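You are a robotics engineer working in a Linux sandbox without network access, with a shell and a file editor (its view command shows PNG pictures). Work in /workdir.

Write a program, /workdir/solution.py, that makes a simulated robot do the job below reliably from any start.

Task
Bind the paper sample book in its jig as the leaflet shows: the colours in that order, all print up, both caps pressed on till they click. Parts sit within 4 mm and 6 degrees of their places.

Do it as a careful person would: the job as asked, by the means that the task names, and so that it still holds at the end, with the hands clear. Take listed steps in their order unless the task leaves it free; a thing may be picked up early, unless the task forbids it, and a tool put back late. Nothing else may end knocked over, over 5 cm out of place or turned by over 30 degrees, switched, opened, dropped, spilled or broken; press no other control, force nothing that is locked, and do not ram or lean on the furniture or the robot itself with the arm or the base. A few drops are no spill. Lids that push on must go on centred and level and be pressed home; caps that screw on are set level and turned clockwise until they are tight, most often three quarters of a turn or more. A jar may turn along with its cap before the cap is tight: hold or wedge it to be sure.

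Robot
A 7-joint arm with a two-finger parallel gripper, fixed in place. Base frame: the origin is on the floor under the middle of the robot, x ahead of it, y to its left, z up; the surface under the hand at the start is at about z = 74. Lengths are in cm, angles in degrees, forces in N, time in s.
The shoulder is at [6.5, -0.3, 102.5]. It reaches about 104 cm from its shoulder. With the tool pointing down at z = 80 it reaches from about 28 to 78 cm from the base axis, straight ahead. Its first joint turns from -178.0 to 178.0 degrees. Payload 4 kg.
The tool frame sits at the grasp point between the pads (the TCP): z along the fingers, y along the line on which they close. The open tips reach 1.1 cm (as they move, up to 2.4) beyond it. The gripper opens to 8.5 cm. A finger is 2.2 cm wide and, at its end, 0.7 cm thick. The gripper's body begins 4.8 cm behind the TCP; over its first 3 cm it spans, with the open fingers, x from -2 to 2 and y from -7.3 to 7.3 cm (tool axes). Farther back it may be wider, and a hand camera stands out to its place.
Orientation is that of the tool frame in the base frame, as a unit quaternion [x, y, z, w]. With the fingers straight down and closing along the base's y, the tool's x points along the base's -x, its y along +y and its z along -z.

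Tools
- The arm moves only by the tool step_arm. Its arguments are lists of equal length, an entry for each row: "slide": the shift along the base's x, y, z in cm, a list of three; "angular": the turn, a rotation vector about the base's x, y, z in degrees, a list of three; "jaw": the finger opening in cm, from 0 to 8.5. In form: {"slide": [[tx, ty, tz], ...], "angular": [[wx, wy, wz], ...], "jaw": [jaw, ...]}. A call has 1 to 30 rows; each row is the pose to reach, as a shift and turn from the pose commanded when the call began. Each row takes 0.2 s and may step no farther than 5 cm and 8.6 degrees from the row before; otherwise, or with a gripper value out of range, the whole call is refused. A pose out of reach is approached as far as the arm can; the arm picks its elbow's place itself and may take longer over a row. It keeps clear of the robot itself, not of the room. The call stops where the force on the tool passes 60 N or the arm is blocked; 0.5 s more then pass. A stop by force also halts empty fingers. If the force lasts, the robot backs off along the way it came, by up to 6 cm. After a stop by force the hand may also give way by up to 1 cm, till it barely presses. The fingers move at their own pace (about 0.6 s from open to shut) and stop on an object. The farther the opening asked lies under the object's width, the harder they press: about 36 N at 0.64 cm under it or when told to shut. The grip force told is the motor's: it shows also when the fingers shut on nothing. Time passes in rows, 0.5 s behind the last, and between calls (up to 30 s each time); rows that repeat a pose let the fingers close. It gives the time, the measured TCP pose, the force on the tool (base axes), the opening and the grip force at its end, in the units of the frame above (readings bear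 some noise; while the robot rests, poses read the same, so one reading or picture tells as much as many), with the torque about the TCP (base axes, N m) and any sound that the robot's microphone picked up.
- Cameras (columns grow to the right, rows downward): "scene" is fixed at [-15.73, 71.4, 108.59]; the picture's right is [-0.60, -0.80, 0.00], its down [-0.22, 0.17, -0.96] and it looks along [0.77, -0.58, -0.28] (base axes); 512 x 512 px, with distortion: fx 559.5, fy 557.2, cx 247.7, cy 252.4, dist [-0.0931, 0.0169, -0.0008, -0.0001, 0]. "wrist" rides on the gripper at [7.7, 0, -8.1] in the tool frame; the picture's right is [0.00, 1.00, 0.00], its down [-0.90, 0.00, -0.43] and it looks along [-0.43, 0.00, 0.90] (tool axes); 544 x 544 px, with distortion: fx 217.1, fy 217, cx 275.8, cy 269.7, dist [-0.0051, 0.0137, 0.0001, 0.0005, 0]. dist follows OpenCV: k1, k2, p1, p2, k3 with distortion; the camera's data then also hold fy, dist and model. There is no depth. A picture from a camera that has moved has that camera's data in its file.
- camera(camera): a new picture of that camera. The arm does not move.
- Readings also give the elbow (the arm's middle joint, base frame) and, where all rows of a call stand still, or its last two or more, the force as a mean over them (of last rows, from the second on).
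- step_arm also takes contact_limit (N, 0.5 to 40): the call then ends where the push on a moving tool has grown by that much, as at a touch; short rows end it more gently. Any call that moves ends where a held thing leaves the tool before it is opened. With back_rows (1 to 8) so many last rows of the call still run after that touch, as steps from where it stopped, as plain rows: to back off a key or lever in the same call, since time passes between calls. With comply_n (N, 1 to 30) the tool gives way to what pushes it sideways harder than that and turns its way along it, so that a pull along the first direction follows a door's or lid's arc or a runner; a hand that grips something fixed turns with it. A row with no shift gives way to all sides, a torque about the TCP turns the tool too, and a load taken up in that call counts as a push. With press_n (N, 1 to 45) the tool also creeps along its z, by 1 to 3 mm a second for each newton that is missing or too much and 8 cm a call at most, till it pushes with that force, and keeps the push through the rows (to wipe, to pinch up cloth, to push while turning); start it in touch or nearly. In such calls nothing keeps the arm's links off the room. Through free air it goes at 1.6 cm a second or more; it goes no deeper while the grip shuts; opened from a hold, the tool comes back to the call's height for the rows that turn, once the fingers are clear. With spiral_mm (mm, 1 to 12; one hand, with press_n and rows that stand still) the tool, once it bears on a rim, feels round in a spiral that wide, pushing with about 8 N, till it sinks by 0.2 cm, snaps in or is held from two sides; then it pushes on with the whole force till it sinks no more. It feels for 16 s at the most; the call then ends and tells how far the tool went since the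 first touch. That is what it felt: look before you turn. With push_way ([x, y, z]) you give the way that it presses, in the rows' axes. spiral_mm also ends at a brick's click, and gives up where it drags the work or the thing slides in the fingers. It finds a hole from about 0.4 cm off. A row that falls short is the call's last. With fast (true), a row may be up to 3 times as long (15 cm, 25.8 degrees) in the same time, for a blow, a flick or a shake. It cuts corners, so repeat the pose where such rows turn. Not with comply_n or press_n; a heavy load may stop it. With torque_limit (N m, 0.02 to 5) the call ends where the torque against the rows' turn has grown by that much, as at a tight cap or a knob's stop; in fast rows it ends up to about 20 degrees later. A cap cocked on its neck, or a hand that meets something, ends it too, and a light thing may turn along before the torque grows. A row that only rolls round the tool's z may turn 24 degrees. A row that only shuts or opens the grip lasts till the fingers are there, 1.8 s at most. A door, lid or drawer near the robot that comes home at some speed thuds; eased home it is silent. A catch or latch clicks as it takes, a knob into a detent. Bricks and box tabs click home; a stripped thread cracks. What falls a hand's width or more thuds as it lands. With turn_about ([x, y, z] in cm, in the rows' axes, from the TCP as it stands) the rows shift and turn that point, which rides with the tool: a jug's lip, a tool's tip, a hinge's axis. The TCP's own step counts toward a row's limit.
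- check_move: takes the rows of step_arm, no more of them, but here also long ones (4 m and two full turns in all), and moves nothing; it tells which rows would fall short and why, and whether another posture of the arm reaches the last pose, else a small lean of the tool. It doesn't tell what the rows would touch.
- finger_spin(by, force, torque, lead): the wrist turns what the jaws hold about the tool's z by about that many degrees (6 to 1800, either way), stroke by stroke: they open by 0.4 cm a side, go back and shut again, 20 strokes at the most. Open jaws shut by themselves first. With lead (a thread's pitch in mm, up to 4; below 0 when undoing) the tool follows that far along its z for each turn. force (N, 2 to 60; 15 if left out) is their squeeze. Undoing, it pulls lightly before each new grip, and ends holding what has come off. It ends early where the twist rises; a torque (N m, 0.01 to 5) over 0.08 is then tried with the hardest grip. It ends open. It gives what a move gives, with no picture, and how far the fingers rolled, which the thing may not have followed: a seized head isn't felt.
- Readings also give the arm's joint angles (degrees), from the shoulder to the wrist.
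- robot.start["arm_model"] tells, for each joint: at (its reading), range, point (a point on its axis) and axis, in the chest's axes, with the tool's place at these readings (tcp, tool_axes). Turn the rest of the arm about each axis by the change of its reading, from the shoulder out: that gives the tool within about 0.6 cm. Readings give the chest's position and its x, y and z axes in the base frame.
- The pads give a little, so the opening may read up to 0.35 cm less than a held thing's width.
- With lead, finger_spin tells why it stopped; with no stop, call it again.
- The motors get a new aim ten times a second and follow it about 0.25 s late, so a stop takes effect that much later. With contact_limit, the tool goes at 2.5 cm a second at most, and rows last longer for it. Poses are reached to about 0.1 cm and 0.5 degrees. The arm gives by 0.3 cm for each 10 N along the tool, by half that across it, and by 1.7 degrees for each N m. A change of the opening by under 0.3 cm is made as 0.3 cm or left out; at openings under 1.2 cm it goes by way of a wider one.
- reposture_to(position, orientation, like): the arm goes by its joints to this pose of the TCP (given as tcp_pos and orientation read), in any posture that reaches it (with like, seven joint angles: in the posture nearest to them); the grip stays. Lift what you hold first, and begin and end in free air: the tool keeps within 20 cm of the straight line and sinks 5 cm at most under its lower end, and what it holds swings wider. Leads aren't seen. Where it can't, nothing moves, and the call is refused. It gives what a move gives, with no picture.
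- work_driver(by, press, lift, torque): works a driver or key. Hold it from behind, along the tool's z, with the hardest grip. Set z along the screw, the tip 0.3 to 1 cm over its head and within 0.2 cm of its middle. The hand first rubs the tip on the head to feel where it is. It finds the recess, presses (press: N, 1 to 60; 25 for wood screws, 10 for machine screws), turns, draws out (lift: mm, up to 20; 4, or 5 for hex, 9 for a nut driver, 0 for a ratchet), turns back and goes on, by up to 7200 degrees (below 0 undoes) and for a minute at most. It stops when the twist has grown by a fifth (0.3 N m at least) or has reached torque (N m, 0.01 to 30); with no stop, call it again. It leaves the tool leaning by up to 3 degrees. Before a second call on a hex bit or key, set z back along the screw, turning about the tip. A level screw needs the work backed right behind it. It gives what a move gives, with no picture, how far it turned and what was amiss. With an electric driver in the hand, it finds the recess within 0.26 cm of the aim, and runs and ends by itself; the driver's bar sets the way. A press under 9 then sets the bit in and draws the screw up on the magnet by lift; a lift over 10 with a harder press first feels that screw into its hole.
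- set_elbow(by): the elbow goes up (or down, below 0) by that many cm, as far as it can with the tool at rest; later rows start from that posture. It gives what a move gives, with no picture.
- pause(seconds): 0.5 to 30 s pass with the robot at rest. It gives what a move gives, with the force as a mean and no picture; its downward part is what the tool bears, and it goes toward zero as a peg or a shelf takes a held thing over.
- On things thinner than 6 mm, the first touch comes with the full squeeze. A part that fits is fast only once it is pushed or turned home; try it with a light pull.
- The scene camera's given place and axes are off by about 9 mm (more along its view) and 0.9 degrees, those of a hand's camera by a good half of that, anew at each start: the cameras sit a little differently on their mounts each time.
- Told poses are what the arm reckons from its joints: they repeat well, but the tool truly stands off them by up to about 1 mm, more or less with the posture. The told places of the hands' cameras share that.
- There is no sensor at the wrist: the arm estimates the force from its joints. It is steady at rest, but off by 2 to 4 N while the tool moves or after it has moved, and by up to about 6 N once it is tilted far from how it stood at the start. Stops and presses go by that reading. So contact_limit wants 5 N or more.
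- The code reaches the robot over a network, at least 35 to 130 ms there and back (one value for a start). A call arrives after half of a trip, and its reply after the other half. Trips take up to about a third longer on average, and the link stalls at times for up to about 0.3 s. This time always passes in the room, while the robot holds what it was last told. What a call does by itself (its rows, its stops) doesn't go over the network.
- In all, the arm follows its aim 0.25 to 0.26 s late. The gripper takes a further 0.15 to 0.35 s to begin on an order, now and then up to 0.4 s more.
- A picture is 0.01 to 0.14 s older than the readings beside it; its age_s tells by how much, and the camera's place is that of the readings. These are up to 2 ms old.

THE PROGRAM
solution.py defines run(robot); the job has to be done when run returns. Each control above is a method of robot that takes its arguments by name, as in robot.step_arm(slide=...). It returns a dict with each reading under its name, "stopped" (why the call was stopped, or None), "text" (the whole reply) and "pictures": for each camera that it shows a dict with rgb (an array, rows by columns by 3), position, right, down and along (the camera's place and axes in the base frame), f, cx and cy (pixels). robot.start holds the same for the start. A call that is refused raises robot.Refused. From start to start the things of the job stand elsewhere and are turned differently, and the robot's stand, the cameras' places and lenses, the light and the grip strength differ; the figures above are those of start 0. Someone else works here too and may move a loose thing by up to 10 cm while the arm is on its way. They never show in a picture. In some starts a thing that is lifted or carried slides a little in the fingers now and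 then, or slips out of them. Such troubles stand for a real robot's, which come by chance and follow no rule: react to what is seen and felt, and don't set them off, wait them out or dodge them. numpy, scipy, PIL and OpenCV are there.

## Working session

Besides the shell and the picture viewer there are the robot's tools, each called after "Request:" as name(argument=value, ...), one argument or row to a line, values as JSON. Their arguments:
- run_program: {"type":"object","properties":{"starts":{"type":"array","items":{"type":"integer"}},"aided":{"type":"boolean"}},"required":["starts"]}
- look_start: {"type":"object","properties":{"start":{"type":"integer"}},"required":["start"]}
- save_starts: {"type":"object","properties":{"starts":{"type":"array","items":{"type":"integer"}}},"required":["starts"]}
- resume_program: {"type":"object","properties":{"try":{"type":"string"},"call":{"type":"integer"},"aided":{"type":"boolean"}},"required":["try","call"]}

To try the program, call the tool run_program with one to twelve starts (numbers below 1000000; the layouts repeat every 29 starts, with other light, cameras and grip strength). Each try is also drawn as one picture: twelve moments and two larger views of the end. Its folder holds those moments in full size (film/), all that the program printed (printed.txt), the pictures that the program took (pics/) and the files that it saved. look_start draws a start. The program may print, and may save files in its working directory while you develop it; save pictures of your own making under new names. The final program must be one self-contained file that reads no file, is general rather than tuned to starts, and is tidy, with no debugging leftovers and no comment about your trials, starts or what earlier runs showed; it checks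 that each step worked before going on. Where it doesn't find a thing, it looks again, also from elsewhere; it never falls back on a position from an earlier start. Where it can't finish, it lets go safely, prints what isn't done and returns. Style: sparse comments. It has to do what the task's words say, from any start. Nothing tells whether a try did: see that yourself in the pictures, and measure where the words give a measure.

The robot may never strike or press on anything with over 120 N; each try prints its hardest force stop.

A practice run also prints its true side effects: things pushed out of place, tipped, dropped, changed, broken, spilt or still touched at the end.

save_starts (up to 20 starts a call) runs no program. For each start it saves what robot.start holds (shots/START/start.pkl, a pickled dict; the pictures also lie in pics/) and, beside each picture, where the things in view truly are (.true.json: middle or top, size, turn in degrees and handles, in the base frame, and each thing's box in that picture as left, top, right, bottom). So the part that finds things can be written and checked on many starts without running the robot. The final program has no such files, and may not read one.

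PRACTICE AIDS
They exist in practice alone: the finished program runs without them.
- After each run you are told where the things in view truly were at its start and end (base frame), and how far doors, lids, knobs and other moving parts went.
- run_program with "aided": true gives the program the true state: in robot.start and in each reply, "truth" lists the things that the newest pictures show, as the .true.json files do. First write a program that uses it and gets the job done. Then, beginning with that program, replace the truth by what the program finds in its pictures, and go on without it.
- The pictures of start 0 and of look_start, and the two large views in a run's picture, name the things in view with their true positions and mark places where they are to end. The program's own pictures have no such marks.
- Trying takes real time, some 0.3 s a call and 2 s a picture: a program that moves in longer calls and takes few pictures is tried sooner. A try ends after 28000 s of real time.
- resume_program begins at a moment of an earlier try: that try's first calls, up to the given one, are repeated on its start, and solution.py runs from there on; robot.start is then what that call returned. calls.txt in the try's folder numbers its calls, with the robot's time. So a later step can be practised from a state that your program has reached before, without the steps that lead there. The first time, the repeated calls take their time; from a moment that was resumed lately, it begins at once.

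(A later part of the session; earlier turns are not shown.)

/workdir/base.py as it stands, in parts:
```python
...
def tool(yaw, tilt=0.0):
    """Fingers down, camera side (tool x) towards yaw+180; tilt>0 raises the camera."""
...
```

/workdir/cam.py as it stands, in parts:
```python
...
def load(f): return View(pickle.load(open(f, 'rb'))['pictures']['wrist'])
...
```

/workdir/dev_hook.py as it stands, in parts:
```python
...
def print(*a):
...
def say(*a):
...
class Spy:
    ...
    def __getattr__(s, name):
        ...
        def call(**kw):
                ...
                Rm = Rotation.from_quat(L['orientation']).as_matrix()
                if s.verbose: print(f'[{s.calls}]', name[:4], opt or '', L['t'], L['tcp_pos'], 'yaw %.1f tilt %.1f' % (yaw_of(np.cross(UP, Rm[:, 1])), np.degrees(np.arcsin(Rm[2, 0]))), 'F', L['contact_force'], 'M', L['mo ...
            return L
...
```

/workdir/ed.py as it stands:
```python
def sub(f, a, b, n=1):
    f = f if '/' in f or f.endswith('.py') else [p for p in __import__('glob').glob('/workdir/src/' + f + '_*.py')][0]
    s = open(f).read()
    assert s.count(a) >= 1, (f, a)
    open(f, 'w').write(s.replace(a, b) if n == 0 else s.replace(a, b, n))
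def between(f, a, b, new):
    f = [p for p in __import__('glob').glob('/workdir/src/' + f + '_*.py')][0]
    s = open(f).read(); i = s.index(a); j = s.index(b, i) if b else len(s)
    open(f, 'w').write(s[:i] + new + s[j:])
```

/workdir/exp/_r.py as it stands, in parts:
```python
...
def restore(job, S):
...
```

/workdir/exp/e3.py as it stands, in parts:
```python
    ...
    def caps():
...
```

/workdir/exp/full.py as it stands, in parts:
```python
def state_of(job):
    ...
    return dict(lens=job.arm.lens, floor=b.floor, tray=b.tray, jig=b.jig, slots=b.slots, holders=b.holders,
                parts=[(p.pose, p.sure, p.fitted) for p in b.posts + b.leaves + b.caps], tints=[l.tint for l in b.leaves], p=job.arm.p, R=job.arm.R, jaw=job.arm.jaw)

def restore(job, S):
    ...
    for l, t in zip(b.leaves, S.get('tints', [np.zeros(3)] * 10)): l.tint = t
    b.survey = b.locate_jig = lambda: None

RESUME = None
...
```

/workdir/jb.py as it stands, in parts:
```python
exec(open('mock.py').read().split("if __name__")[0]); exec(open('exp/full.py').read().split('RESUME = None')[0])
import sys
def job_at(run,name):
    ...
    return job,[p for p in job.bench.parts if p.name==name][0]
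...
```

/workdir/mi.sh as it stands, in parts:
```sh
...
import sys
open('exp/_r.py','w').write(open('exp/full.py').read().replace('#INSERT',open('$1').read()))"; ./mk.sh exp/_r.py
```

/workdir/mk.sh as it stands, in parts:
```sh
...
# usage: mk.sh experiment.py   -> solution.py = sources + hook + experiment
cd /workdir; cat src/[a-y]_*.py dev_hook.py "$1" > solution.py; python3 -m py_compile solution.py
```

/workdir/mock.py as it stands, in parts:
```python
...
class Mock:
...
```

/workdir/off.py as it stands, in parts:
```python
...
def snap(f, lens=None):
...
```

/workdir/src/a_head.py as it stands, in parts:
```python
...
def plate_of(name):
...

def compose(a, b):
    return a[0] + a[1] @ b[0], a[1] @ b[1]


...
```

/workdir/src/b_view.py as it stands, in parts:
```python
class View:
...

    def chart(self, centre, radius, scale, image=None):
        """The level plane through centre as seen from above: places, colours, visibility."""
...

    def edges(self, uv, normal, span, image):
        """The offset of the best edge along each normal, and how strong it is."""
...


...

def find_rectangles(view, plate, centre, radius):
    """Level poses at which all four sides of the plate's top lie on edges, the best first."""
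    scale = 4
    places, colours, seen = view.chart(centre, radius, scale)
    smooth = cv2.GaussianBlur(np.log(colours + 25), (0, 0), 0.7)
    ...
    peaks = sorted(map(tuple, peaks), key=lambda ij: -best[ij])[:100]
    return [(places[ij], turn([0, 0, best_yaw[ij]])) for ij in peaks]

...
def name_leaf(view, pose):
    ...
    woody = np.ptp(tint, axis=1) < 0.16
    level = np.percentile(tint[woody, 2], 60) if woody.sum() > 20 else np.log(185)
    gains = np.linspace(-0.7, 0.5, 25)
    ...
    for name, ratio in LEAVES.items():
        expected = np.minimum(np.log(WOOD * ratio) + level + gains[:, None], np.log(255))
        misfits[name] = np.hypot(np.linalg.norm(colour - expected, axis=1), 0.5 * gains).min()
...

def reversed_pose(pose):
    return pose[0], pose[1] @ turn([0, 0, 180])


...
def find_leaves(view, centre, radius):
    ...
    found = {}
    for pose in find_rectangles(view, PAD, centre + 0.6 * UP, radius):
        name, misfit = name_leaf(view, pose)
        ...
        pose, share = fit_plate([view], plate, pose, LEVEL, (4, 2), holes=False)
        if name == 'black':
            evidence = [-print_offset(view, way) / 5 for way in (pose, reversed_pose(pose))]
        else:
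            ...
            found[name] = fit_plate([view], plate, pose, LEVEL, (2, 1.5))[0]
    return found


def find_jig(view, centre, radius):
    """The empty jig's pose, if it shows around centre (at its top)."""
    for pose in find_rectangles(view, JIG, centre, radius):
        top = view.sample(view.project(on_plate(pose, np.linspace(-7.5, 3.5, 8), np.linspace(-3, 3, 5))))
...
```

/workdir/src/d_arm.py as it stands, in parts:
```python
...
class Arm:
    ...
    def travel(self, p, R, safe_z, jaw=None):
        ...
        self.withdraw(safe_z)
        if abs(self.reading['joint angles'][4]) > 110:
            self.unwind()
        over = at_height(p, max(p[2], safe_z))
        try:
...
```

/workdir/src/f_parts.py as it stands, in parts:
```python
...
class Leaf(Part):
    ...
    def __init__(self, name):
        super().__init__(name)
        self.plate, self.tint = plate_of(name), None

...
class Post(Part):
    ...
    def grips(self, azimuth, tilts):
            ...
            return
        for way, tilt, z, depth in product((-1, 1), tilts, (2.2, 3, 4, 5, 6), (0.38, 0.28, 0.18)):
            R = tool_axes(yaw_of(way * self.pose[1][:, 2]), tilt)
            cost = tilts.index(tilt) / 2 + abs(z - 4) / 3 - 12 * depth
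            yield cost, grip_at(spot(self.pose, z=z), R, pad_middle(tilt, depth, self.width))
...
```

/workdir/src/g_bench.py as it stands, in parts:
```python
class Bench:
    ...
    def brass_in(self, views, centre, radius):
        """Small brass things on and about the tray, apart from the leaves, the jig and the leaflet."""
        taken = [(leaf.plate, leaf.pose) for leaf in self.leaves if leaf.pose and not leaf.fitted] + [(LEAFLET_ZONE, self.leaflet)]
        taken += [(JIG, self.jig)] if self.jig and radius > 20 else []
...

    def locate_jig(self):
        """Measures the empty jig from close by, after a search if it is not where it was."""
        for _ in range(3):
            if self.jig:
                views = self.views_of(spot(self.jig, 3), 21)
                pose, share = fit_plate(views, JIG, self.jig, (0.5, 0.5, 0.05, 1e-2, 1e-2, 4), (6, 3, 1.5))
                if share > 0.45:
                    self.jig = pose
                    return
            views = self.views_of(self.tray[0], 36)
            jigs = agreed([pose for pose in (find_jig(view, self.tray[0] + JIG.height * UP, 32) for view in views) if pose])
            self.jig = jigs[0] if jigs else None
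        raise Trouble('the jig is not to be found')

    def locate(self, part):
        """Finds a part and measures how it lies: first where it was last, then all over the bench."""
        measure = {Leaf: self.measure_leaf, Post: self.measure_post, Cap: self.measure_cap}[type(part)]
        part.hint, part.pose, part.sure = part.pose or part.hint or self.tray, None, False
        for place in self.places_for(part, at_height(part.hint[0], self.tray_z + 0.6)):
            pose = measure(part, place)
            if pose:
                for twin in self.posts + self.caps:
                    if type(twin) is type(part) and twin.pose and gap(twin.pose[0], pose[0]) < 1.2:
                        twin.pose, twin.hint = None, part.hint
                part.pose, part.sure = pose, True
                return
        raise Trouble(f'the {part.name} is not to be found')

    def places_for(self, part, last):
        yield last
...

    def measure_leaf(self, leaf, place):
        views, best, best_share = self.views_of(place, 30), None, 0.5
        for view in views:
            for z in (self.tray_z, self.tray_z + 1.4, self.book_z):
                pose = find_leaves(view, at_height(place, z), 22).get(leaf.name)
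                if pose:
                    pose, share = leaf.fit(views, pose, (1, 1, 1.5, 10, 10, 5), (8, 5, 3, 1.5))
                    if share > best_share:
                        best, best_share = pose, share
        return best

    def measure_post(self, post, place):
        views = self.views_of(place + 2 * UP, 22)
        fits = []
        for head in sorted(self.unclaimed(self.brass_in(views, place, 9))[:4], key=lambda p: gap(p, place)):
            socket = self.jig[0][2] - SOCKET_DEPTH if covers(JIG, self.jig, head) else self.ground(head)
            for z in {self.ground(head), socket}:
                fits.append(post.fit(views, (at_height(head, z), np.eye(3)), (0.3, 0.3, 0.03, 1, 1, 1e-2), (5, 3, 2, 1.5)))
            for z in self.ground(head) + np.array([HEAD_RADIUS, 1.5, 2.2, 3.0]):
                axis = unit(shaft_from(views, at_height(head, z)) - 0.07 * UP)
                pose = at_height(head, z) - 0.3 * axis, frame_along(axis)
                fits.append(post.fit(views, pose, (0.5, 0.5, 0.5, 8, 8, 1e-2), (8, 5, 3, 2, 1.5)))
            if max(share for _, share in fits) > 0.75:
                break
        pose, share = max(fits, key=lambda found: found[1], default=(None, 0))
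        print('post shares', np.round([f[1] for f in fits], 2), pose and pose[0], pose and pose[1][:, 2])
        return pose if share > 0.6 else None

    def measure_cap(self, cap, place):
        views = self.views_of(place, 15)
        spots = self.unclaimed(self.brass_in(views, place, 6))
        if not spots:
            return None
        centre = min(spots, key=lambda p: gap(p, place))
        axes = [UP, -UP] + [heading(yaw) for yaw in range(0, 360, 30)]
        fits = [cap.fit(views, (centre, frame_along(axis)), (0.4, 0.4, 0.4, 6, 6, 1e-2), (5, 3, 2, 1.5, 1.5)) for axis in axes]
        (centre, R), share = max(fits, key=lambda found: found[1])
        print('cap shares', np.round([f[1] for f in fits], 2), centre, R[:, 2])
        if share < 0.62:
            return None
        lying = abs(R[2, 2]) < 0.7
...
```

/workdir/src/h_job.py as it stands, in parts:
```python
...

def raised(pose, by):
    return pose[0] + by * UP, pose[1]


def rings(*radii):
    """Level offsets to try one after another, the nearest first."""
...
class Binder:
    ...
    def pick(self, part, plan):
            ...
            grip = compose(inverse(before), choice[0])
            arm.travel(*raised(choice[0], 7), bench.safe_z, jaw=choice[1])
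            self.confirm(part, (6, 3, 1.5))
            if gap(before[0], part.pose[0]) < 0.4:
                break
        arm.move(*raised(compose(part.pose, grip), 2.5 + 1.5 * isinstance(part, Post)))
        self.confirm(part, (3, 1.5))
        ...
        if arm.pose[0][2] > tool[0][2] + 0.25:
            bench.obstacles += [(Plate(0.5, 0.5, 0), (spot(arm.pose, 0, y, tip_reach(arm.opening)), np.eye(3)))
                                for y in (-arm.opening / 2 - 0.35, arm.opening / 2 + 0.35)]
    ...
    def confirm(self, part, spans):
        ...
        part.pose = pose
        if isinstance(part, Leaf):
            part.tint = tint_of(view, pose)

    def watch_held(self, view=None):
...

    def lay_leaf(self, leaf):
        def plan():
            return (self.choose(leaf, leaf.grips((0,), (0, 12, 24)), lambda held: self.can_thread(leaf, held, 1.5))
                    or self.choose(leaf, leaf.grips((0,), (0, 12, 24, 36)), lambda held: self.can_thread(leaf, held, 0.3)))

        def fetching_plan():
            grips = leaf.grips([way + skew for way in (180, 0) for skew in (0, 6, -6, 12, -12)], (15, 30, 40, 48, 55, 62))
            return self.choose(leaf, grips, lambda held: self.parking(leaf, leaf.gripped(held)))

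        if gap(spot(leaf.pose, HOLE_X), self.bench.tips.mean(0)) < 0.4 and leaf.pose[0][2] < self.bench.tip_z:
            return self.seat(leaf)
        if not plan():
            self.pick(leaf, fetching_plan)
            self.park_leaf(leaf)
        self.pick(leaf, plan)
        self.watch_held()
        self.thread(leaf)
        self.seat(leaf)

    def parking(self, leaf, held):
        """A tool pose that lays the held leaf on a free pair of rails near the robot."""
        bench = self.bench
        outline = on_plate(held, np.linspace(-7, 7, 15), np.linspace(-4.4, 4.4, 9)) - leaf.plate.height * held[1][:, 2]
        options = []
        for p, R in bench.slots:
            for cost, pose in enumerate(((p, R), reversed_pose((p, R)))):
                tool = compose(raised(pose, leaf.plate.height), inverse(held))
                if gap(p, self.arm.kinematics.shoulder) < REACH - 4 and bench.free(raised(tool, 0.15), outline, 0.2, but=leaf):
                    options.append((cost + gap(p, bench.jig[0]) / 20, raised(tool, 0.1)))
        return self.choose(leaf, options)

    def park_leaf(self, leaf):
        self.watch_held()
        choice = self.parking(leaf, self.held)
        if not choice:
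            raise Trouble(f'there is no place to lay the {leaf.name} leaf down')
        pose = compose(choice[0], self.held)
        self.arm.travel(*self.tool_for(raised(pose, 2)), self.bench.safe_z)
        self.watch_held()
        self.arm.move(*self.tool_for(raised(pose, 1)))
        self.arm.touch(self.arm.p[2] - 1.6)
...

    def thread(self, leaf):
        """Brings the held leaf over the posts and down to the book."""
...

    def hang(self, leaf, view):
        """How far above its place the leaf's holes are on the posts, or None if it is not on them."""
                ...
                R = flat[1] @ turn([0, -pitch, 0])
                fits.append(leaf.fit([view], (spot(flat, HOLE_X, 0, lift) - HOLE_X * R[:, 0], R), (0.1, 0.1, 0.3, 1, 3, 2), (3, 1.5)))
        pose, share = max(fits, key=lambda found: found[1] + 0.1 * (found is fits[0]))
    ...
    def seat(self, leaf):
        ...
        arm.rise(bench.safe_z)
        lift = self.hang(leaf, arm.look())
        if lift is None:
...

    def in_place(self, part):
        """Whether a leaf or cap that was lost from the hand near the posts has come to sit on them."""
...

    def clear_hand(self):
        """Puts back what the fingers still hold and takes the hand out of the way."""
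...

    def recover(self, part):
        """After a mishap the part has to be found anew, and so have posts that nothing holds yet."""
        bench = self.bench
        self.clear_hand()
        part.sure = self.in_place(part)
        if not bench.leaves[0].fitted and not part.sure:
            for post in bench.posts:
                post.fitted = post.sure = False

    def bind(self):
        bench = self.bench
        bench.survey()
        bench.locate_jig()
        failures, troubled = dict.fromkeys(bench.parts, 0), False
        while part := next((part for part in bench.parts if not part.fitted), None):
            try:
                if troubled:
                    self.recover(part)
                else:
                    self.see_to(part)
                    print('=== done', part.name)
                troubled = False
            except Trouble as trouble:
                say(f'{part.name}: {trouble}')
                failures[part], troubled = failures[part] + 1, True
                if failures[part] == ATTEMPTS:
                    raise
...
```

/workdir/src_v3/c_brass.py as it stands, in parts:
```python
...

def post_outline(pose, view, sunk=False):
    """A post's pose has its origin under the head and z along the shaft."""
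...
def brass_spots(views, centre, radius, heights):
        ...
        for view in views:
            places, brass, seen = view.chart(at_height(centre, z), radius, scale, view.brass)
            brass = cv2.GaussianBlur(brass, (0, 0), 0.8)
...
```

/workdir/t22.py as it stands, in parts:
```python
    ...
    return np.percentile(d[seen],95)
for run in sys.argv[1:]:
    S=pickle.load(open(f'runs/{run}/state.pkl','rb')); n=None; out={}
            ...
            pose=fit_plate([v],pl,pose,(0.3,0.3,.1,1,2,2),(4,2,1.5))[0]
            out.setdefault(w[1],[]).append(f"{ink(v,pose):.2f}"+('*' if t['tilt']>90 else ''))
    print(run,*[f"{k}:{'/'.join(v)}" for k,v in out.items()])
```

```bash
cd /workdir && cat > t23.py <<'E'
exec(open('jb.py').read())
import re
_p=print
def cases(runs):
  for run in runs:
    S=pickle.load(open(f'runs/{run}/state.pkl','rb')); n=None; seen=[]
    for line in open(f'runs/{run}/log.txt'):
        m=re.match(r'\[\d+\] snap (\d+)',line)
        if m: n=int(m[1])
        if line.startswith('post shares') and 'None' not in line:
            p=np.array(re.findall(r'\[([^]]*)\]',line)[1].split(),float)
            T=[t for t in pickle.load(open(f'runs/{run}/snap_{n:03d}.pkl','rb'))['truth'] if 'binding post' in t['name'] and t['tilt']>30 and gap(t['centre'],p)<6]
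            if T and sum(gap(T[0]['centre'],q)<0.3 for q in seen)<2: seen.append(T[0]['centre']); yield run,n,S,p,T[0]
for run,n,S,p,t in cases(sys.argv[1:]):
    job=Binder(Mock(int(run.split('start')[1])%29)); restore(job,[v for v in S['states'].values()][0][1]); b=job.bench
    for q in b.posts: q.pose=None; q.sure=False
    views=[snap(f'runs/{run}/snap_{k:03d}.pkl',S['lens']) for k in (n-2,n-1,n)]
    b.views_of=lambda *a: views
    out=[]; print=lambda *a: out.append(a)
    t0=time.time(); pose=b.measure_post(b.posts[0],at_height(p,75.8)); print=_p
    print(run,n,t['centre'],t['tilt'],pose and (spot(pose,z=3.8)-t['centre'],round(angle_between(pose[1][:,2],UP),1)),out[-1][1][:8],round(time.time()-t0,1))
E
python3 t23.py 023_start4 023_start8 023_start10 023_start13 023_start19 022_start25 020_start25 | sed 's/np.float64//g; s/array//g'
python3 - <<'E'
s=open('t22.py').read()
i=s.index('def ink'); j=s.index('for run in')
s=s[:i]+'''def ink(view,pose,x0=-6):
    xs, ys = np.linspace(x0, 4, int((4-x0)*5+1)), np.linspace(-2, 2, 21)
    uv=view.project(on_plate(pose, xs, ys)); seen=view.clear(uv).reshape(-1,21)
    grey=np.log(view.sample(uv).sum(-1)+30).reshape(-1,21)
    d=np.abs(grey-cv2.medianBlur(grey,5))
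    return np.percentile(d[seen],96)
'''+s[j:].replace('f"{ink(v,pose):.2f}"','f"{ink(v,pose):.2f}({ink(v,pose,1.5):.2f})"')
open('t22.py','w').write(s)
E
python3 t22.py 023_start4 021_start0 021_start17 2>&1 | cut -c1-620
```

```text
023_start4 26 [58.0, 16.7, 75.8] 94 (([ 4.31, -9.53,  3.12]), (0.3)) [0.5  0.67 0.67 0.67 0.53 0.36 0.46 0.47] 0.7
023_start4 30 [58.0, 16.7, 75.8] 94 (([ 0.07, -0.03,  0.13]), (90.5)) [0.49 0.84 0.84 0.84 0.84] 0.2
023_start4 43 [57.1, 16.3, 75.8] 94 (([ 0.1 , -0.02,  0.08]), (92.0)) [0.61 0.71 0.71 0.68 0.69 0.51 0.39 0.41] 0.5
023_start4 51 [57.1, 16.7, 75.8] 94 (([ 0.06, -0.01,  0.01]), (93.2)) [0.51 0.76 0.75 0.76 0.63] 0.2
023_start4 59 [56.8, 17.0, 75.8] 94 (([ 0.09, -0.09,  0.04]), (93.7)) [0.58 0.75 0.76 0.74 0.69] 0.2
023_start8 34 [56.5, 7.1, 75.8] 98 (([ 0.09, -0.  , -0.04]), (98.0)) [0.29 0.64 0.65 0.61 0.6  0.36 0.34 0.3 ] 0.6
023_start8 42 [56.4, 7.2, 75.8] 98 (([ 0.08,  0.  , -0.02]), (98.4)) [0.31 0.56 0.54 0.55 0.6  0.34 0.29 0.24] 0.6
023_start10 41 [44.4, 26.2, 77.7] 90 (([ 0.57, -3.04,  3.42]), (0.5)) [0.88 0.9  0.5  0.51 0.44 0.33] 0.2
023_start10 48 [44.9, 25.3, 77.7] 90 (([-0.64, -1.94,  3.43]), (0.8)) [0.85 0.87 0.43 0.45 0.44 0.34] 0.2
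023_start10 55 [44.9, 25.2, 77.7] 90 (([-1.44, -1.37,  2.85]), (1.7)) [0.84 0.83 0.48 0.4  0.36 0.42] 0.2
023_start19 103 [32.6, 22.5, 76.9] 113 (([-0.03,  0.13, -0.04]), (111.9)) [0.36 0.31 0.68 0.67 0.46 0.27 0.29 0.33] 0.5
023_start19 108 [32.6, 22.5, 76.9] 113 (([ 0.  ,  0.2 , -0.07]), (112.3)) [0.32 0.34 0.7  0.71 0.52 0.29 0.4  0.32] 0.3
023_start19 123 [32.7, 22.9, 76.9] 113 (([-0.06,  0.13, -0.03]), (112.2)) [0.34 0.36 0.66 0.69 0.39 0.28 0.32 0.31] 0.3
023_start19 128 [32.7, 23.0, 76.9] 113 (([-0.06,  0.18, -0.03]), (111.9)) [0.39 0.44 0.69 0.69 0.71 0.37 0.29 0.44] 0.3
022_start25 3 [66.0, -3.4, 75.9] 96 (([0.02, 0.12, 0.01]), (96.3)) [0.42 0.84 0.84 0.85 0.86] 0.2
022_start25 8 [55.9, 33.1, 75.8] 94 (([0.05, 0.13, 0.05]), (94.7)) [0.38 0.84 0.84 0.84 0.84] 0.2
020_start25 26 [66.0, -3.4, 75.9] 96 (([0.02, 0.11, 0.04]), (95.6)) [0.41 0.85 0.86 0.85 0.86] 0.2
020_start25 29 [66.0, -3.4, 75.9] 96 (([ 0.02,  0.11, -0.  ]), (96.2)) [0.39 0.85 0.84 0.84 0.85] 0.2
023_start4 grey:0.19(0.03)/0.13(0.04) purple:0.25(0.04)/0.25(0.05)/0.25(0.04)/0.26(0.04) blue:0.17(0.03)/0.19(0.03)/0.15(0.03)/0.16(0.04) green:0.23(0.04)/0.24(0.05) yellow:0.29(0.03)/0.36(0.04) orange:0.26(0.04)/0.34(0.04) red:0.14(0.04)/0.16(0.05)/0.10(0.04)/0.12(0.05) pink:0.22(0.03)/0.29(0.03)/0.23(0.03)/0.25(0.03)/0.18(0.02)/0.23(0.03) white:0.27(0.02)/0.26(0.03) black:0.54(0.25)/0.62(0.18)/0.08(0.07)*/0.08(0.09)*/0.08(0.07)*/0.09(0.08)*/0.08(0.08)*/0.09(0.07)*/0.08(0.07)*/0.09(0.07)*/0.08(0.07)*/0.09(0.08)*/0.08(0.07)*/0.09(0.08)*
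021_start0 grey:0.15(0.03)/0.16(0.03) purple:0.19(0.03)/0.23(0.03)/0.20(0.03)/0.21(0.03) blue:0.13(0.02)/0.15(0.04) green:0.18(0.04)/0.22(0.04) yellow:0.22(0.02)/0.25(0.03) orange:0.22(0.03)/0.23(0.03) red:0.12(0.04)/0.13(0.04) pink:0.17(0.03)/0.22(0.03)/0.19(0.02)/0.19(0.03) white:0.18(0.02)/0.22(0.02) black:0.38(0.32)/0.45(0.23)
021_start17 grey:0.17(0.01)/0.17(0.02) purple:0.20(0.01)/0.29(0.02)/0.20(0.01)/0.22(0.02) blue:0.16(0.01)/0.17(0.01) green:0.16(0.01)/0.21(0.02)/0.20(0.01)/0.19(0.02) yellow:0.30(0.01)/0.28(0.01) orange:0.23(0.01)/0.23(0.02) red:0.14(0.02)/0.14(0.02) pink:0.22(0.01)/0.26(0.02)/0.19(0.01)/0.19(0.01) white:0.24(0.01)/0.25(0.01) black:0.44(0.25)/0.53(0.17)
```

```bash
cd /workdir && python3 - <<'E'
from ed import *
# charts and rectangles in any plane
between('b','    def chart(self','    def edges','''    def chart(self, plane, radius, scale, image=None):
        """The x-y plane of a pose as seen from straight over it: places, colours, visibility."""
        steps = np.arange(-int(radius * scale), int(radius * scale) + 1) / scale
        places = plane[0] + np.stack(np.meshgrid(steps, steps), -1) @ plane[1][:, :2].T
        uv = self.project(places)
        return places, self.sample(uv, image), self.clear(uv)

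''')
sub('b','''def find_rectangles(view, plate, centre, radius):
    """Level poses at which all four sides of the plate's top lie on edges, the best first."""
    scale = 4
    places, colours, seen = view.chart(centre, radius, scale)''','''def find_rectangles(view, plate, plane, radius):
    """Poses in the plane at which all four sides of the plate's top lie on edges, the best first."""
    scale = 4
    places, colours, seen = view.chart(plane, radius, scale)''')
sub('b',"return [(places[ij], turn([0, 0, best_yaw[ij]])) for ij in peaks]","return [(places[ij], plane[1] @ turn([0, 0, best_yaw[ij]])) for ij in peaks]")
sub('b',"find_rectangles(view, PAD, centre + 0.6 * UP, radius)","find_rectangles(view, PAD, level(centre + 0.6 * UP), radius)")
sub('b',"find_rectangles(view, JIG, centre, radius)","find_rectangles(view, JIG, level(centre), radius)")
sub('c',"view.chart(at_height(centre, z), radius","view.chart(level(at_height(centre, z)), radius")
sub('b',"    level = np.percentile(tint[woody, 2], 60)","    light = np.percentile(tint[woody, 2], 60)")
sub('b',"np.log(WOOD * ratio) + level + gains","np.log(WOOD * ratio) + light + gains")
sub('a','''def compose(a, b):''','''def level(p):
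    return p, np.eye(3)


def raised(pose, by):
    return pose[0] + by * UP, pose[1]


def compose(a, b):''')
sub('h','''def raised(pose, by):
    return pose[0] + by * UP, pose[1]


''','')
sub('b','''def reversed_pose(pose):
    return pose[0], pose[1] @ turn([0, 0, 180])
''','''def print_contrast(view, pose):
    """How strongly fine marks stand out on the leaf."""
    uv = view.project(on_plate(pose, np.linspace(-6, 4, 51), np.linspace(-2, 2, 21))).reshape(51, 21, 2)
    shade = np.log(view.sample(uv).sum(-1) + 30)
    return np.percentile(np.abs(shade - cv2.medianBlur(shade, 5)) * view.clear(uv), 96)


def reversed_pose(pose):
    return pose[0], pose[1] @ turn([0, 0, 180])


def oriented(views, name, pose):
    """The leaf's pose with the holes at the right end, and how plainly that shows. The black board's print tells it."""
    def evidence(way):
        return sum(-print_offset(view, way) / 5 if name == 'black' else hole_contrast(view, PAD, way) for view in views)

    return max(((way, evidence(way)) for way in (pose, reversed_pose(pose))), key=lambda found: found[1])
''')
between('b',"        if name == 'black':\n            evidence","    return found","""        pose, evidence = oriented([view], name, pose)
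        if share > 0.45 and evidence > 0.12:
            found[name] = fit_plate([view], plate, pose, LEVEL, (2, 1.5))[0]
""")
sub('b','''def find_jig(view''','''def find_leaf(views, name, planes, radius):
    """The pose near one of the planes that fits the named leaf best in all views, and its outline's share."""
    fits = [(None, 0.0)]
    for view, plane in product(views, planes):
        if angle_between(view.p - plane[0], plane[1][:, 2]) > 55:
            continue
        for pose in find_rectangles(view, PAD, plane, radius)[:int(radius ** 2 / 15)]:
            named, misfit = name_leaf(view, pose)
            if named == name and misfit < 0.45:
                fits.append(fit_plate(views, plate_of(name), pose, (1, 1, 1.5, 10, 10, 5), (8, 5, 3, 1.5), holes=False))
                break
    return max(fits, key=lambda found: found[1])


def find_jig(view''')

between('g','    def measure_leaf','    def measure_cap','''    def measure_leaf(self, leaf, place):
        views = self.views_of(place, 30)
        flat = [level(at_height(place, z + 0.6)) for z in (self.tray_z, self.tray_z + 1.4, self.book_z)]
        pose, share = find_leaf(views, leaf.name, flat, 24)
        if share < 0.75:
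            middle = place if pose is None else pose[0]
            slopes = [turn(tilt * heading(yaw)) for tilt in (18, 36, 54, 70) for yaw in range(0, 360, 30)]
            leaning = [(at_height(middle, self.tray_z + 4) + offset * R[:, 2], R) for R in slopes for offset in range(-4, 9, 3)]
            pose, share = max((pose, share), find_leaf(views, leaf.name, leaning, 15), key=lambda found: found[1])
        print('leaf share', leaf.name, round(share, 2), pose and pose[0], pose and pose[1][:, 2])
        if share < 0.55:
            return None
        return leaf.fit(views, oriented(views, leaf.name, pose)[0], (0.5, 0.5, 0.5, 4, 4, 3), (3, 2, 1.5))[0]

    def measure_post(self, post, place):
        views = self.views_of(place + 2 * UP, 22)
        fits = [(None, 0.0)]
        for head in sorted(self.unclaimed(self.brass_in(views, place, 9))[:4], key=lambda p: gap(p, place)):
            socket = self.jig[0][2] - SOCKET_DEPTH if covers(JIG, self.jig, head) else self.ground(head)
            for z in {self.ground(head), socket}:
                fits.append(post.fit(views, level(at_height(head, z)), (0.3, 0.3, 0.03, 1, 1, 1e-2), (5, 3, 2, 1.5)))
            for z in self.tray_z + np.array([-0.4, HEAD_RADIUS, 1.5, 2.2, 3.0]):
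                axis = unit(shaft_from(views, at_height(head, z)) - 0.07 * UP)
                pose = at_height(head, z) - 0.3 * axis, frame_along(axis)
                for _ in range(2):
                    pose, share = post.fit(views, pose, (0.5, 0.5, 0.5, 8, 8, 1e-2), (8, 5, 3, 2, 1.5))
                fits.append((pose, share))
            fits = [(pose, share) for pose, share in fits if pose is None or self.unclaimed([pose[0]])]
            if max(share for _, share in fits) > 0.75:
                break
        pose, share = max(fits, key=lambda found: found[1])
        print('post shares', np.round([f[1] for f in fits], 2), pose and pose[0], pose and pose[1][:, 2])
        if share < 0.55:
            return None
        head, tip = pose[0], spot(pose, z=POST_LENGTH)
        resting = at_height(head, self.ground(head) + HEAD_RADIUS), at_height(tip, self.ground(head) + POST_RADIUS - 0.05)
        if abs(resting[0] - head)[2] < 0.3 and abs(resting[1] - tip)[2] < 0.45:
            frame = resting[0], np.eye(3)
            pose = post.fit(views, (resting[0], frame_along(unit(resting[1] - resting[0]))), (0.3, 0.3, 0.01, 0.1, 0.1, 3), (3, 2, 1.5), frame=frame)[0]
        return pose

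''')
between('g','    def locate_jig','    def locate(','''    def locate_jig(self):
        """Measures the jig from close by, after a search if it is not where it was. Returns the close views."""
        empty = not self.leaves[0].fitted
        for _ in range(3):
            if self.jig:
                views = self.views_of(at_height(spot(self.jig, 3), self.book_z), 23)
                pose, share = fit_plate(views, JIG, self.jig, (0.5, 0.5, 0.05 * empty + 1e-3, 1e-2, 1e-2, 4), (6, 3, 1.5), holes=empty)
                print('jig share', round(share, 2), pose[0] - self.jig[0])
                if share > (0.4 if empty else 0.25):
                    self.jig = pose
                    return views
            views = self.views_of(self.tray[0], 36)
            jigs = agreed([pose for pose in (find_jig(view, self.tray[0] + JIG.height * UP, 32) for view in views) if pose])
            self.jig = jigs[0] if jigs else self.jig
        raise Trouble('the jig is not to be found')

    def check_sockets(self, views):
        """Looks which of the sockets hold a post."""
        for number, post in enumerate(self.posts):
            foot = self.socket(number) - SOCKET_DEPTH * UP
            pose, share = fit_pose(views, shaft_outline, level(foot), (0.06, 0.06, 1e-3, 2, 2, 1e-2), (4, 2, 1.5),
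                                   channel=brass_channel, bloom=0.3)
            print('socket', number, round(share, 2), pose[0] - foot, has_shaft(views, foot), has_shaft(views, foot + UP))
            if share > 0.45 and has_shaft(views, foot):
                post.pose, post.sure, post.fitted = pose, True, True
            elif post.fitted:
                post.sure = post.fitted = False

''')
sub('c','''def post_outline(pose''','''def shaft_outline(pose, view):
    return flanks(pose[0], pose[1][:, 2], POST_RADIUS, np.linspace(2, POST_LENGTH - 0.5, 20), view)


def post_outline(pose''')
sub('g',"for leaf in self.leaves if leaf.pose and not leaf.fitted]","for leaf in self.leaves if leaf.sure and not leaf.fitted]")
sub('g',"self.places_for(part, at_height(part.hint[0], self.tray_z + 0.6))","self.places_for(part, at_height(part.hint[0], self.ground(part.hint[0]) + 0.6))")
sub('f',"(2.2, 3, 4, 5, 6), (0.38, 0.28, 0.18))","(2.2, 3, 4, 5, 6), (0.55, 0.43, 0.32, 0.22))")
sub('f',"abs(z - 4) / 3 - 12 * depth","abs(z - 4) / 3 + 0.6 / depth ** 1.5")
sub('f',"self.plate, self.tint = plate_of(name), None","self.plate, self.tint, self.contrast = plate_of(name), None, None")
sub('h','''        if isinstance(part, Leaf):
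            part.tint = tint_of(view, pose)
''','''        if isinstance(part, Leaf) and part.tint is None:
            part.tint, part.contrast = tint_of(view, pose), print_contrast(view, pose)
''')

# picking along a leaning leaf's normal
sub('h',"            arm.travel(*raised(choice[0], 7), bench.safe_z, jaw=choice[1])\n","""            way = before[1][:, 2] if isinstance(part, Leaf) else UP
            arm.travel(choice[0][0] + 7 * way, choice[0][1], bench.safe_z, jaw=choice[1])
""")
between('h',"        arm.move(*raised(compose(part.pose, grip), 2.5","            bench.obstacles +=","""        clearance = way * (4 if isinstance(part, Post) else 2.5)
        p, R = compose(part.pose, grip)
        arm.move(p + clearance, R)
        self.confirm(part, (3, 1.5))
        p, R = compose(part.pose, grip)
        arm.move(p + clearance, R)
        arm.move(p, pace=0.5, contact_limit=8)
        if (arm.pose[0] - p) @ way > 0.25:
""")

between('h','    def lay_leaf','    def thread','''    def lay_leaf(self, leaf):
        bench = self.bench

        def plan():
            return (self.choose(leaf, leaf.grips((0,), (0, 12, 24)), lambda held: self.can_thread(leaf, held, 1.5))
                    or self.choose(leaf, leaf.grips((0,), (0, 12, 24, 36)), lambda held: self.can_thread(leaf, held, 0.3)))

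        if gap(spot(leaf.pose, HOLE_X), bench.tips.mean(0)) < 0.4 and leaf.pose[0][2] < bench.tip_z:
            return self.seat(leaf)
        for _ in range(3):
            if not self.face_down(leaf):
                break
            self.restage_leaf(leaf, flip=True)
        else:
            raise Trouble(f'the {leaf.name} leaf lies print down')
        if not plan():
            self.restage_leaf(leaf, flip=False)
        self.pick(leaf, plan)
        self.watch_held()
        self.thread(leaf)
        self.seat(leaf)

    def face_down(self, leaf):
        """Whether a leaf that has been in the hand no longer shows its print."""
        if leaf is not self.last_held:
            return False
        contrast = print_contrast(self.bench.view_of(leaf.pose[0], 17), leaf.pose)
        print('contrast', leaf.name, contrast, leaf.contrast)
        return contrast < 0.42 * leaf.contrast

    def leaf_parking(self, leaf, held, flip):
        """A tool pose that lays the held leaf on a free pair of rails; to flip it, one that stands it past upright at their end."""
        bench = self.bench
        outline = on_plate(level(0.15 * UP), np.linspace(-7, 7, 15), np.linspace(-4.4, 4.4, 9))
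        options = []
        for slot in bench.slots:
            if gap(slot[0], self.arm.kinematics.shoulder) > REACH - 4 or not bench.free(slot, outline, 0.2, but=leaf):
                continue
            for cost, way in enumerate((slot, reversed_pose(slot))):
                poses = [raised(way, leaf.plate.height + 0.1)]
                if flip:
                    poses = [(spot(way, -5.0 * end, 0, 6.1), way[1] @ turn([0, 105 * end, 0])) for end in (1, -1)]
                options += [(cost + gap(slot[0], bench.jig[0]) / 20, compose(pose, inverse(held))) for pose in poses]
        return self.choose(leaf, [(cost, tool) for cost, tool in options if tool[1][2, 2] < -0.4])

    def restage_leaf(self, leaf, flip):
        """Takes the leaf in any way that reaches it and lays it down near the robot, turned over if asked and possible."""
        def plan():
            grips = leaf.grips([way + skew for way in (180, 0) for skew in (0, 6, -6, 12, -12)], (15, 30, 40, 48, 55, 62))
            return self.choose(leaf, grips, lambda held: self.leaf_parking(leaf, leaf.gripped(held), flip))

        flip = flip and bool(plan())
        self.pick(leaf, plan)
        self.watch_held()
        choice = self.leaf_parking(leaf, self.held, flip)
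        if not choice:
            raise Trouble(f'there is no place to lay the {leaf.name} leaf down')
        pose = compose(choice[0], self.held)
        self.arm.travel(*self.tool_for(raised(pose, 2)), self.bench.safe_z + 10 * flip)
        self.watch_held()
        self.arm.move(*self.tool_for(raised(pose, 1)))
        self.arm.touch(self.arm.p[2] - 1.6)
        self.release(choice[1])
        leaf.pose = raised(pose, -0.1)
        if flip:
            self.bench.locate(leaf)

''')
sub('h','def hang(self, leaf, view):','def hang(self, leaf, views):')
sub('h','fits.append(leaf.fit([view], (spot(flat','fits.append(leaf.fit(views, (spot(flat')
sub('h','lift = self.hang(leaf, arm.look())','lift = self.hang(leaf, [arm.look()])')
between('h','    def in_place','    def clear_hand','''    def in_place(self, part, views):
        """The pose of a leaf or cap that was lost from the hand, if it has come to sit on the posts."""
        bench = self.bench
        if isinstance(part, Post) or part is not self.last_held:
            return None
        if isinstance(part, Leaf):
            lift = self.hang(part, views)
            pose = self.over_posts(part, bench.book_z + (lift or 0))
            uppermost = [part] + [leaf for leaf in bench.leaves if leaf.fitted][-1:]
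            shown = min(uppermost, key=lambda leaf: tint_distance(tint_of(views[1], pose), leaf.tint))
            return pose if lift is not None and lift > -0.4 and shown is part else None
        tip = bench.tips[bench.caps.index(part)]
        pose, share = part.fit(bench.views_of(tip, 15), level(tip), (0.1, 0.1, 0.2, 3, 3, 1e-2), (4, 2, 1.5))
        print('cap in place', pose[0] - tip, share)
        return pose if share > 0.65 else None

''')
between('h','    def recover','    def bind','''    def recover(self, part):
        """After a mishap the jig is looked at, and the part has to be found anew unless it sits there."""
        bench = self.bench
        self.clear_hand()
        part.hint, part.pose, part.sure = part.pose or part.hint, None, False
        views = bench.locate_jig()
        if not bench.leaves[0].fitted:
            bench.check_sockets(views)
        if not part.fitted and all(post.fitted for post in bench.posts):
            part.pose = self.in_place(part, views)
            part.sure = part.pose is not None

''')
sub('h','''        failures, troubled = dict.fromkeys(bench.parts, 0), False
        while part := next((part for part in bench.parts if not part.fitted), None):
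            try:
                if troubled:
                    self.recover(part)
                else:
                    self.see_to(part)
                    print('=== done', part.name)
                troubled = False
            except Trouble as trouble:
                say(f'{part.name}: {trouble}')
                failures[part], troubled = failures[part] + 1, True
''','''        failures, troubled = dict.fromkeys(bench.parts, 0), None
        while part := troubled or next((part for part in bench.parts if not part.fitted), None):
            try:
                if troubled:
                    self.recover(part)
                else:
                    self.see_to(part)
                    print('=== done', part.name)
                troubled = None
            except Trouble as trouble:
                say(f'{part.name}: {trouble}')
                failures[part], troubled = failures[part] + 1, part
''')
sub('h',"        if isinstance(part, Post) or part is not self.last_held:\n            return None","        if part is not self.last_held:\n            return None")
sub('d',"""        if abs(self.reading['joint angles'][4]) > 110:
            self.unwind()
""","""        if abs(self.reading['joint angles'][4]) > 135 or self.reading['joint angles'][5] < -20:
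            with suppress(Trouble):
                self.unwind()
""")
sub('exp/full.py',"tints=[l.tint for l in b.leaves],","tints=[l.tint for l in b.leaves], contrasts=[l.contrast for l in b.leaves], last=job.last_held and job.last_held.name, hints=[p.hint for p in b.parts],")
sub('exp/full.py',"    b.survey = b.locate_jig = lambda: None\n","""    for l, t in zip(b.leaves, S.get('contrasts', [0.2] * 9 + [0.5])): l.contrast = t
    for p, t in zip(b.parts, S.get('hints', [None] * 14)): p.hint = t
    job.last_held = {p.name: p for p in b.parts}.get(S.get('last'))
    def once(): del b.locate_jig
    b.survey, b.locate_jig = lambda: None, once
""")
sub('dev_hook.py',"'w', L['gripper_width'], L['grip_force'],","'w', L['gripper_width'], L['grip_force'], 'q%d,%d' % tuple(L['joint angles'][4:6]),")
E
grep -n "np.eye(3))" src/*.py | wc -l; python3 t23.py 023_start4 023_start8 023_start19 022_start25 | sed 's/np.float64//g; s/array//g' | cut -c1-150
cat > t24.py <<'E'
exec(open('t21.py').read().split("if __name__")[0])
for run in sys.argv[1:]:
    job,post=job_at(run,'first post'); b=job.bench; res=[]
    for number in (0,1):
      for yaw in (-45,45,135,-135):
        job,post=job_at(run,['first post','second post'][number]); b=job.bench
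        head=spot(b.tray,*(np.array([0,0,0.8])))+np.array([3.5,-3.5,0])*3-np.array([7.8,7.8,0])
        post.pose=head,frame_along(unit(heading(yaw)-0.07*UP)); show(job); t=time.time(); out=[]
        _p=print; print=lambda *a: out.append(a)
        try: job.set_post(post)
        except Stop: pass
        print=_p; res.append(('ok%d'%len(out) if out[-1][1] else 'FAIL '+out[-1][0]+str(len(out)))+'(%.0fs)'%(time.time()-t))
    print(run,*res)
E
python3 t24.py 023_start10 023_start19 021_start12 021_start28 023_start13
```

```text
6
023_start4 26 [58.0, 16.7, 75.8] 94 (([ 4.31, -9.53,  3.12]), (0.3)) [0.   0.5  0.67 0.67 0.66 0.67 0.69 0.36] 1.5
023_start4 30 [58.0, 16.7, 75.8] 94 (([ 0.07, -0.03,  0.13]), (90.4)) [0.   0.49 0.84 0.84 0.84 0.84 0.84] 0.4
023_start4 43 [57.1, 16.3, 75.8] 94 (([ 0.13, -0.03, -0.15]), (94.1)) [0.   0.61 0.71 0.7  0.71 0.71 0.67 0.51] 1.1
023_start4 51 [57.1, 16.7, 75.8] 94 (([ 0.08,  0.  , -0.15]), (94.1)) [0.   0.51 0.74 0.75 0.75 0.76 0.75] 0.4
023_start4 59 [56.8, 17.0, 75.8] 94 (([ 0.12, -0.08, -0.16]), (94.1)) [0.   0.58 0.76 0.76 0.75 0.74 0.75] 0.4
023_start8 34 [56.5, 7.1, 75.8] 98 (([ 0.09, -0.  , -0.04]), (98.0)) [0.   0.29 0.66 0.62 0.66 0.63 0.65 0.36] 1.5
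023_start8 42 [56.4, 7.2, 75.8] 98 None [0.   0.31 0.54 0.53 0.52 0.53 0.52 0.34] 1.4
023_start19 103 [32.6, 22.5, 76.9] 113 (([-0.04,  0.16, -0.08]), (110.4)) [0.   0.36 0.31 0.74 0.64 0.64 0.64 0.64] 1.1
023_start19 108 [32.6, 22.5, 76.9] 113 (([-0.01,  0.22, -0.08]), (111.0)) [0.   0.32 0.34 0.71 0.66 0.66 0.66 0.68] 0.7
023_start19 123 [32.7, 22.9, 76.9] 113 (([-0.07,  0.16, -0.07]), (111.0)) [0.   0.34 0.36 0.76 0.63 0.62 0.62 0.62] 0.4
023_start19 128 [32.7, 23.0, 76.9] 113 (([-0.07,  0.2 , -0.07]), (111.0)) [0.   0.39 0.44 0.74 0.61 0.61 0.61 0.62] 0.7
022_start25 3 [66.0, -3.4, 75.9] 96 (([0.02, 0.12, 0.01]), (96.1)) [0.   0.42 0.84 0.84 0.85 0.84 0.84] 0.4
022_start25 8 [55.9, 33.1, 75.8] 94 (([ 0.06,  0.13, -0.1 ]), (94.1)) [0.   0.38 0.84 0.84 0.84 0.84 0.83] 0.4
023_start10 ok1(1s) ok4(3s) ok1(0s) ok4(2s) ok1(0s) ok4(3s) ok1(0s) ok4(2s)
023_start19 ok1(1s) FAIL pick1(0s) ok1(0s) ok1(0s) ok1(1s) FAIL pick1(0s) ok1(0s) ok1(0s)
021_start12 ok1(0s) ok4(1s) ok1(0s) ok1(0s) ok1(0s) ok4(2s) ok1(0s) ok1(0s)
021_start28 FAIL down2(2s) ok1(0s) ok1(0s) ok1(0s) ok1(0s) ok1(0s) ok1(0s) ok1(0s)
023_start13 ok4(1s) ok1(0s) ok1(0s) ok1(0s) ok1(0s) ok1(0s) ok1(0s) ok1(0s)
```

```bash
cd /workdir && ls && wc -l src/*.py && cat mk.sh mi.sh && cat exp/full.py && cat exp/inj.py
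```

```text
__pycache__
ba.py
base.py
cam.py
capv.py
col.py
dev_hook.py
ed.py
exp
jb.py
kin.py
lf.sh
lg.sh
mi.sh
mk.sh
mock.py
mont.py
off.py
pics
rs.py
runs
shots
sm.py
sn.py
solution.py
src
src_v1
src_v2
src_v3
start0
stats_.py
su.sh
t1.py
t10.py
t11.py
t12.py
t13.py
t14.py
t15.py
t16.py
t17.py
t18.py
t19.py
t2.py
t20.py
t21.py
t22.py
t23.py
t24.py
t3.py
t4.py
t5.py
t6.py
t7.py
t8.py
t9.py
tab.py
tr.py
v
  138 src/a_head.py
  304 src/b_view.py
  152 src/c_brass.py
  200 src/d_arm.py
   47 src/e_calib.py
  138 src/f_parts.py
  302 src/g_bench.py
  590 src/h_job.py
 1871 total
#!/bin/bash
# usage: mk.sh experiment.py   -> solution.py = sources + hook + experiment
cd /workdir; cat src/[a-y]_*.py dev_hook.py "$1" > solution.py; python3 -m py_compile solution.py
#!/bin/bash
# mi.sh exp/inj.py : full run with an insert
cd /workdir; python3 -c "
import sys
open('exp/_r.py','w').write(open('exp/full.py').read().replace('#INSERT',open('$1').read()))"; ./mk.sh exp/_r.py

def state_of(job):
    b = job.bench
    return dict(lens=job.arm.lens, floor=b.floor, tray=b.tray, jig=b.jig, slots=b.slots, holders=b.holders,
                parts=[(p.pose, p.sure, p.fitted) for p in b.posts + b.leaves + b.caps], tints=[l.tint for l in b.leaves], contrasts=[l.contrast for l in b.leaves], last=job.last_held and job.last_held.name, hints=[p.hint for p in b.parts], p=job.arm.p, R=job.arm.R, jaw=job.arm.jaw)

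def restore(job, S):
    b = job.bench
    job.arm.lens = S['lens']; b.floor, b.tray, b.jig, b.slots, b.holders = (S[k] for k in ('floor', 'tray', 'jig', 'slots', 'holders'))
    job.arm.p, job.arm.R, job.arm.jaw = S['p'], S['R'], S['jaw']
    for part, (pose, sure, fitted) in zip(b.posts + b.leaves + b.caps, S['parts']):
        part.pose, part.sure, part.fitted = pose, sure, fitted
    for l, t in zip(b.leaves, S.get('tints', [np.zeros(3)] * 10)): l.tint = t
    for l, t in zip(b.leaves, S.get('contrasts', [0.2] * 9 + [0.5])): l.contrast = t
    for p, t in zip(b.parts, S.get('hints', [None] * 14)): p.hint = t
    job.last_held = {p.name: p for p in b.parts}.get(S.get('last'))
    def once(): del b.locate_jig
    b.survey, b.locate_jig = lambda: None, once

RESUME = None
EXPERIMENT = None
INJECT, MOST = {}, 1
#INSERT

def run(robot):
    robot = Spy(robot)
    job = Binder(robot)
    states = {}
    robot.job, robot.inject, robot.most = job, INJECT, MOST
    see_to = job.see_to
    def spy(part, *a):
        states[robot.calls] = (robot.calls, _pickle.loads(_pickle.dumps(state_of(job))))
        states.setdefault(part.name, states[robot.calls])
        print('=== begin', part.name, robot.calls)
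        return see_to(part, *a)
    job.see_to = spy
    if RESUME: restore(job, _pickle.loads(RESUME))
    try:
        if EXPERIMENT: EXPERIMENT(job)
        else: job.bind()
        say('finished')
    except Trouble as t:
        say('FAILED', t)
    finally:
        _pickle.dump(dict(state_of(job), states=states), open('state.pkl', 'wb'))
        print('lens', job.arm.lens, 'floor', job.bench.floor)
INJECT, MOST = {'Post': 0.8, 'Leaf': 0.35, 'Cap': 0.8}, 1
```

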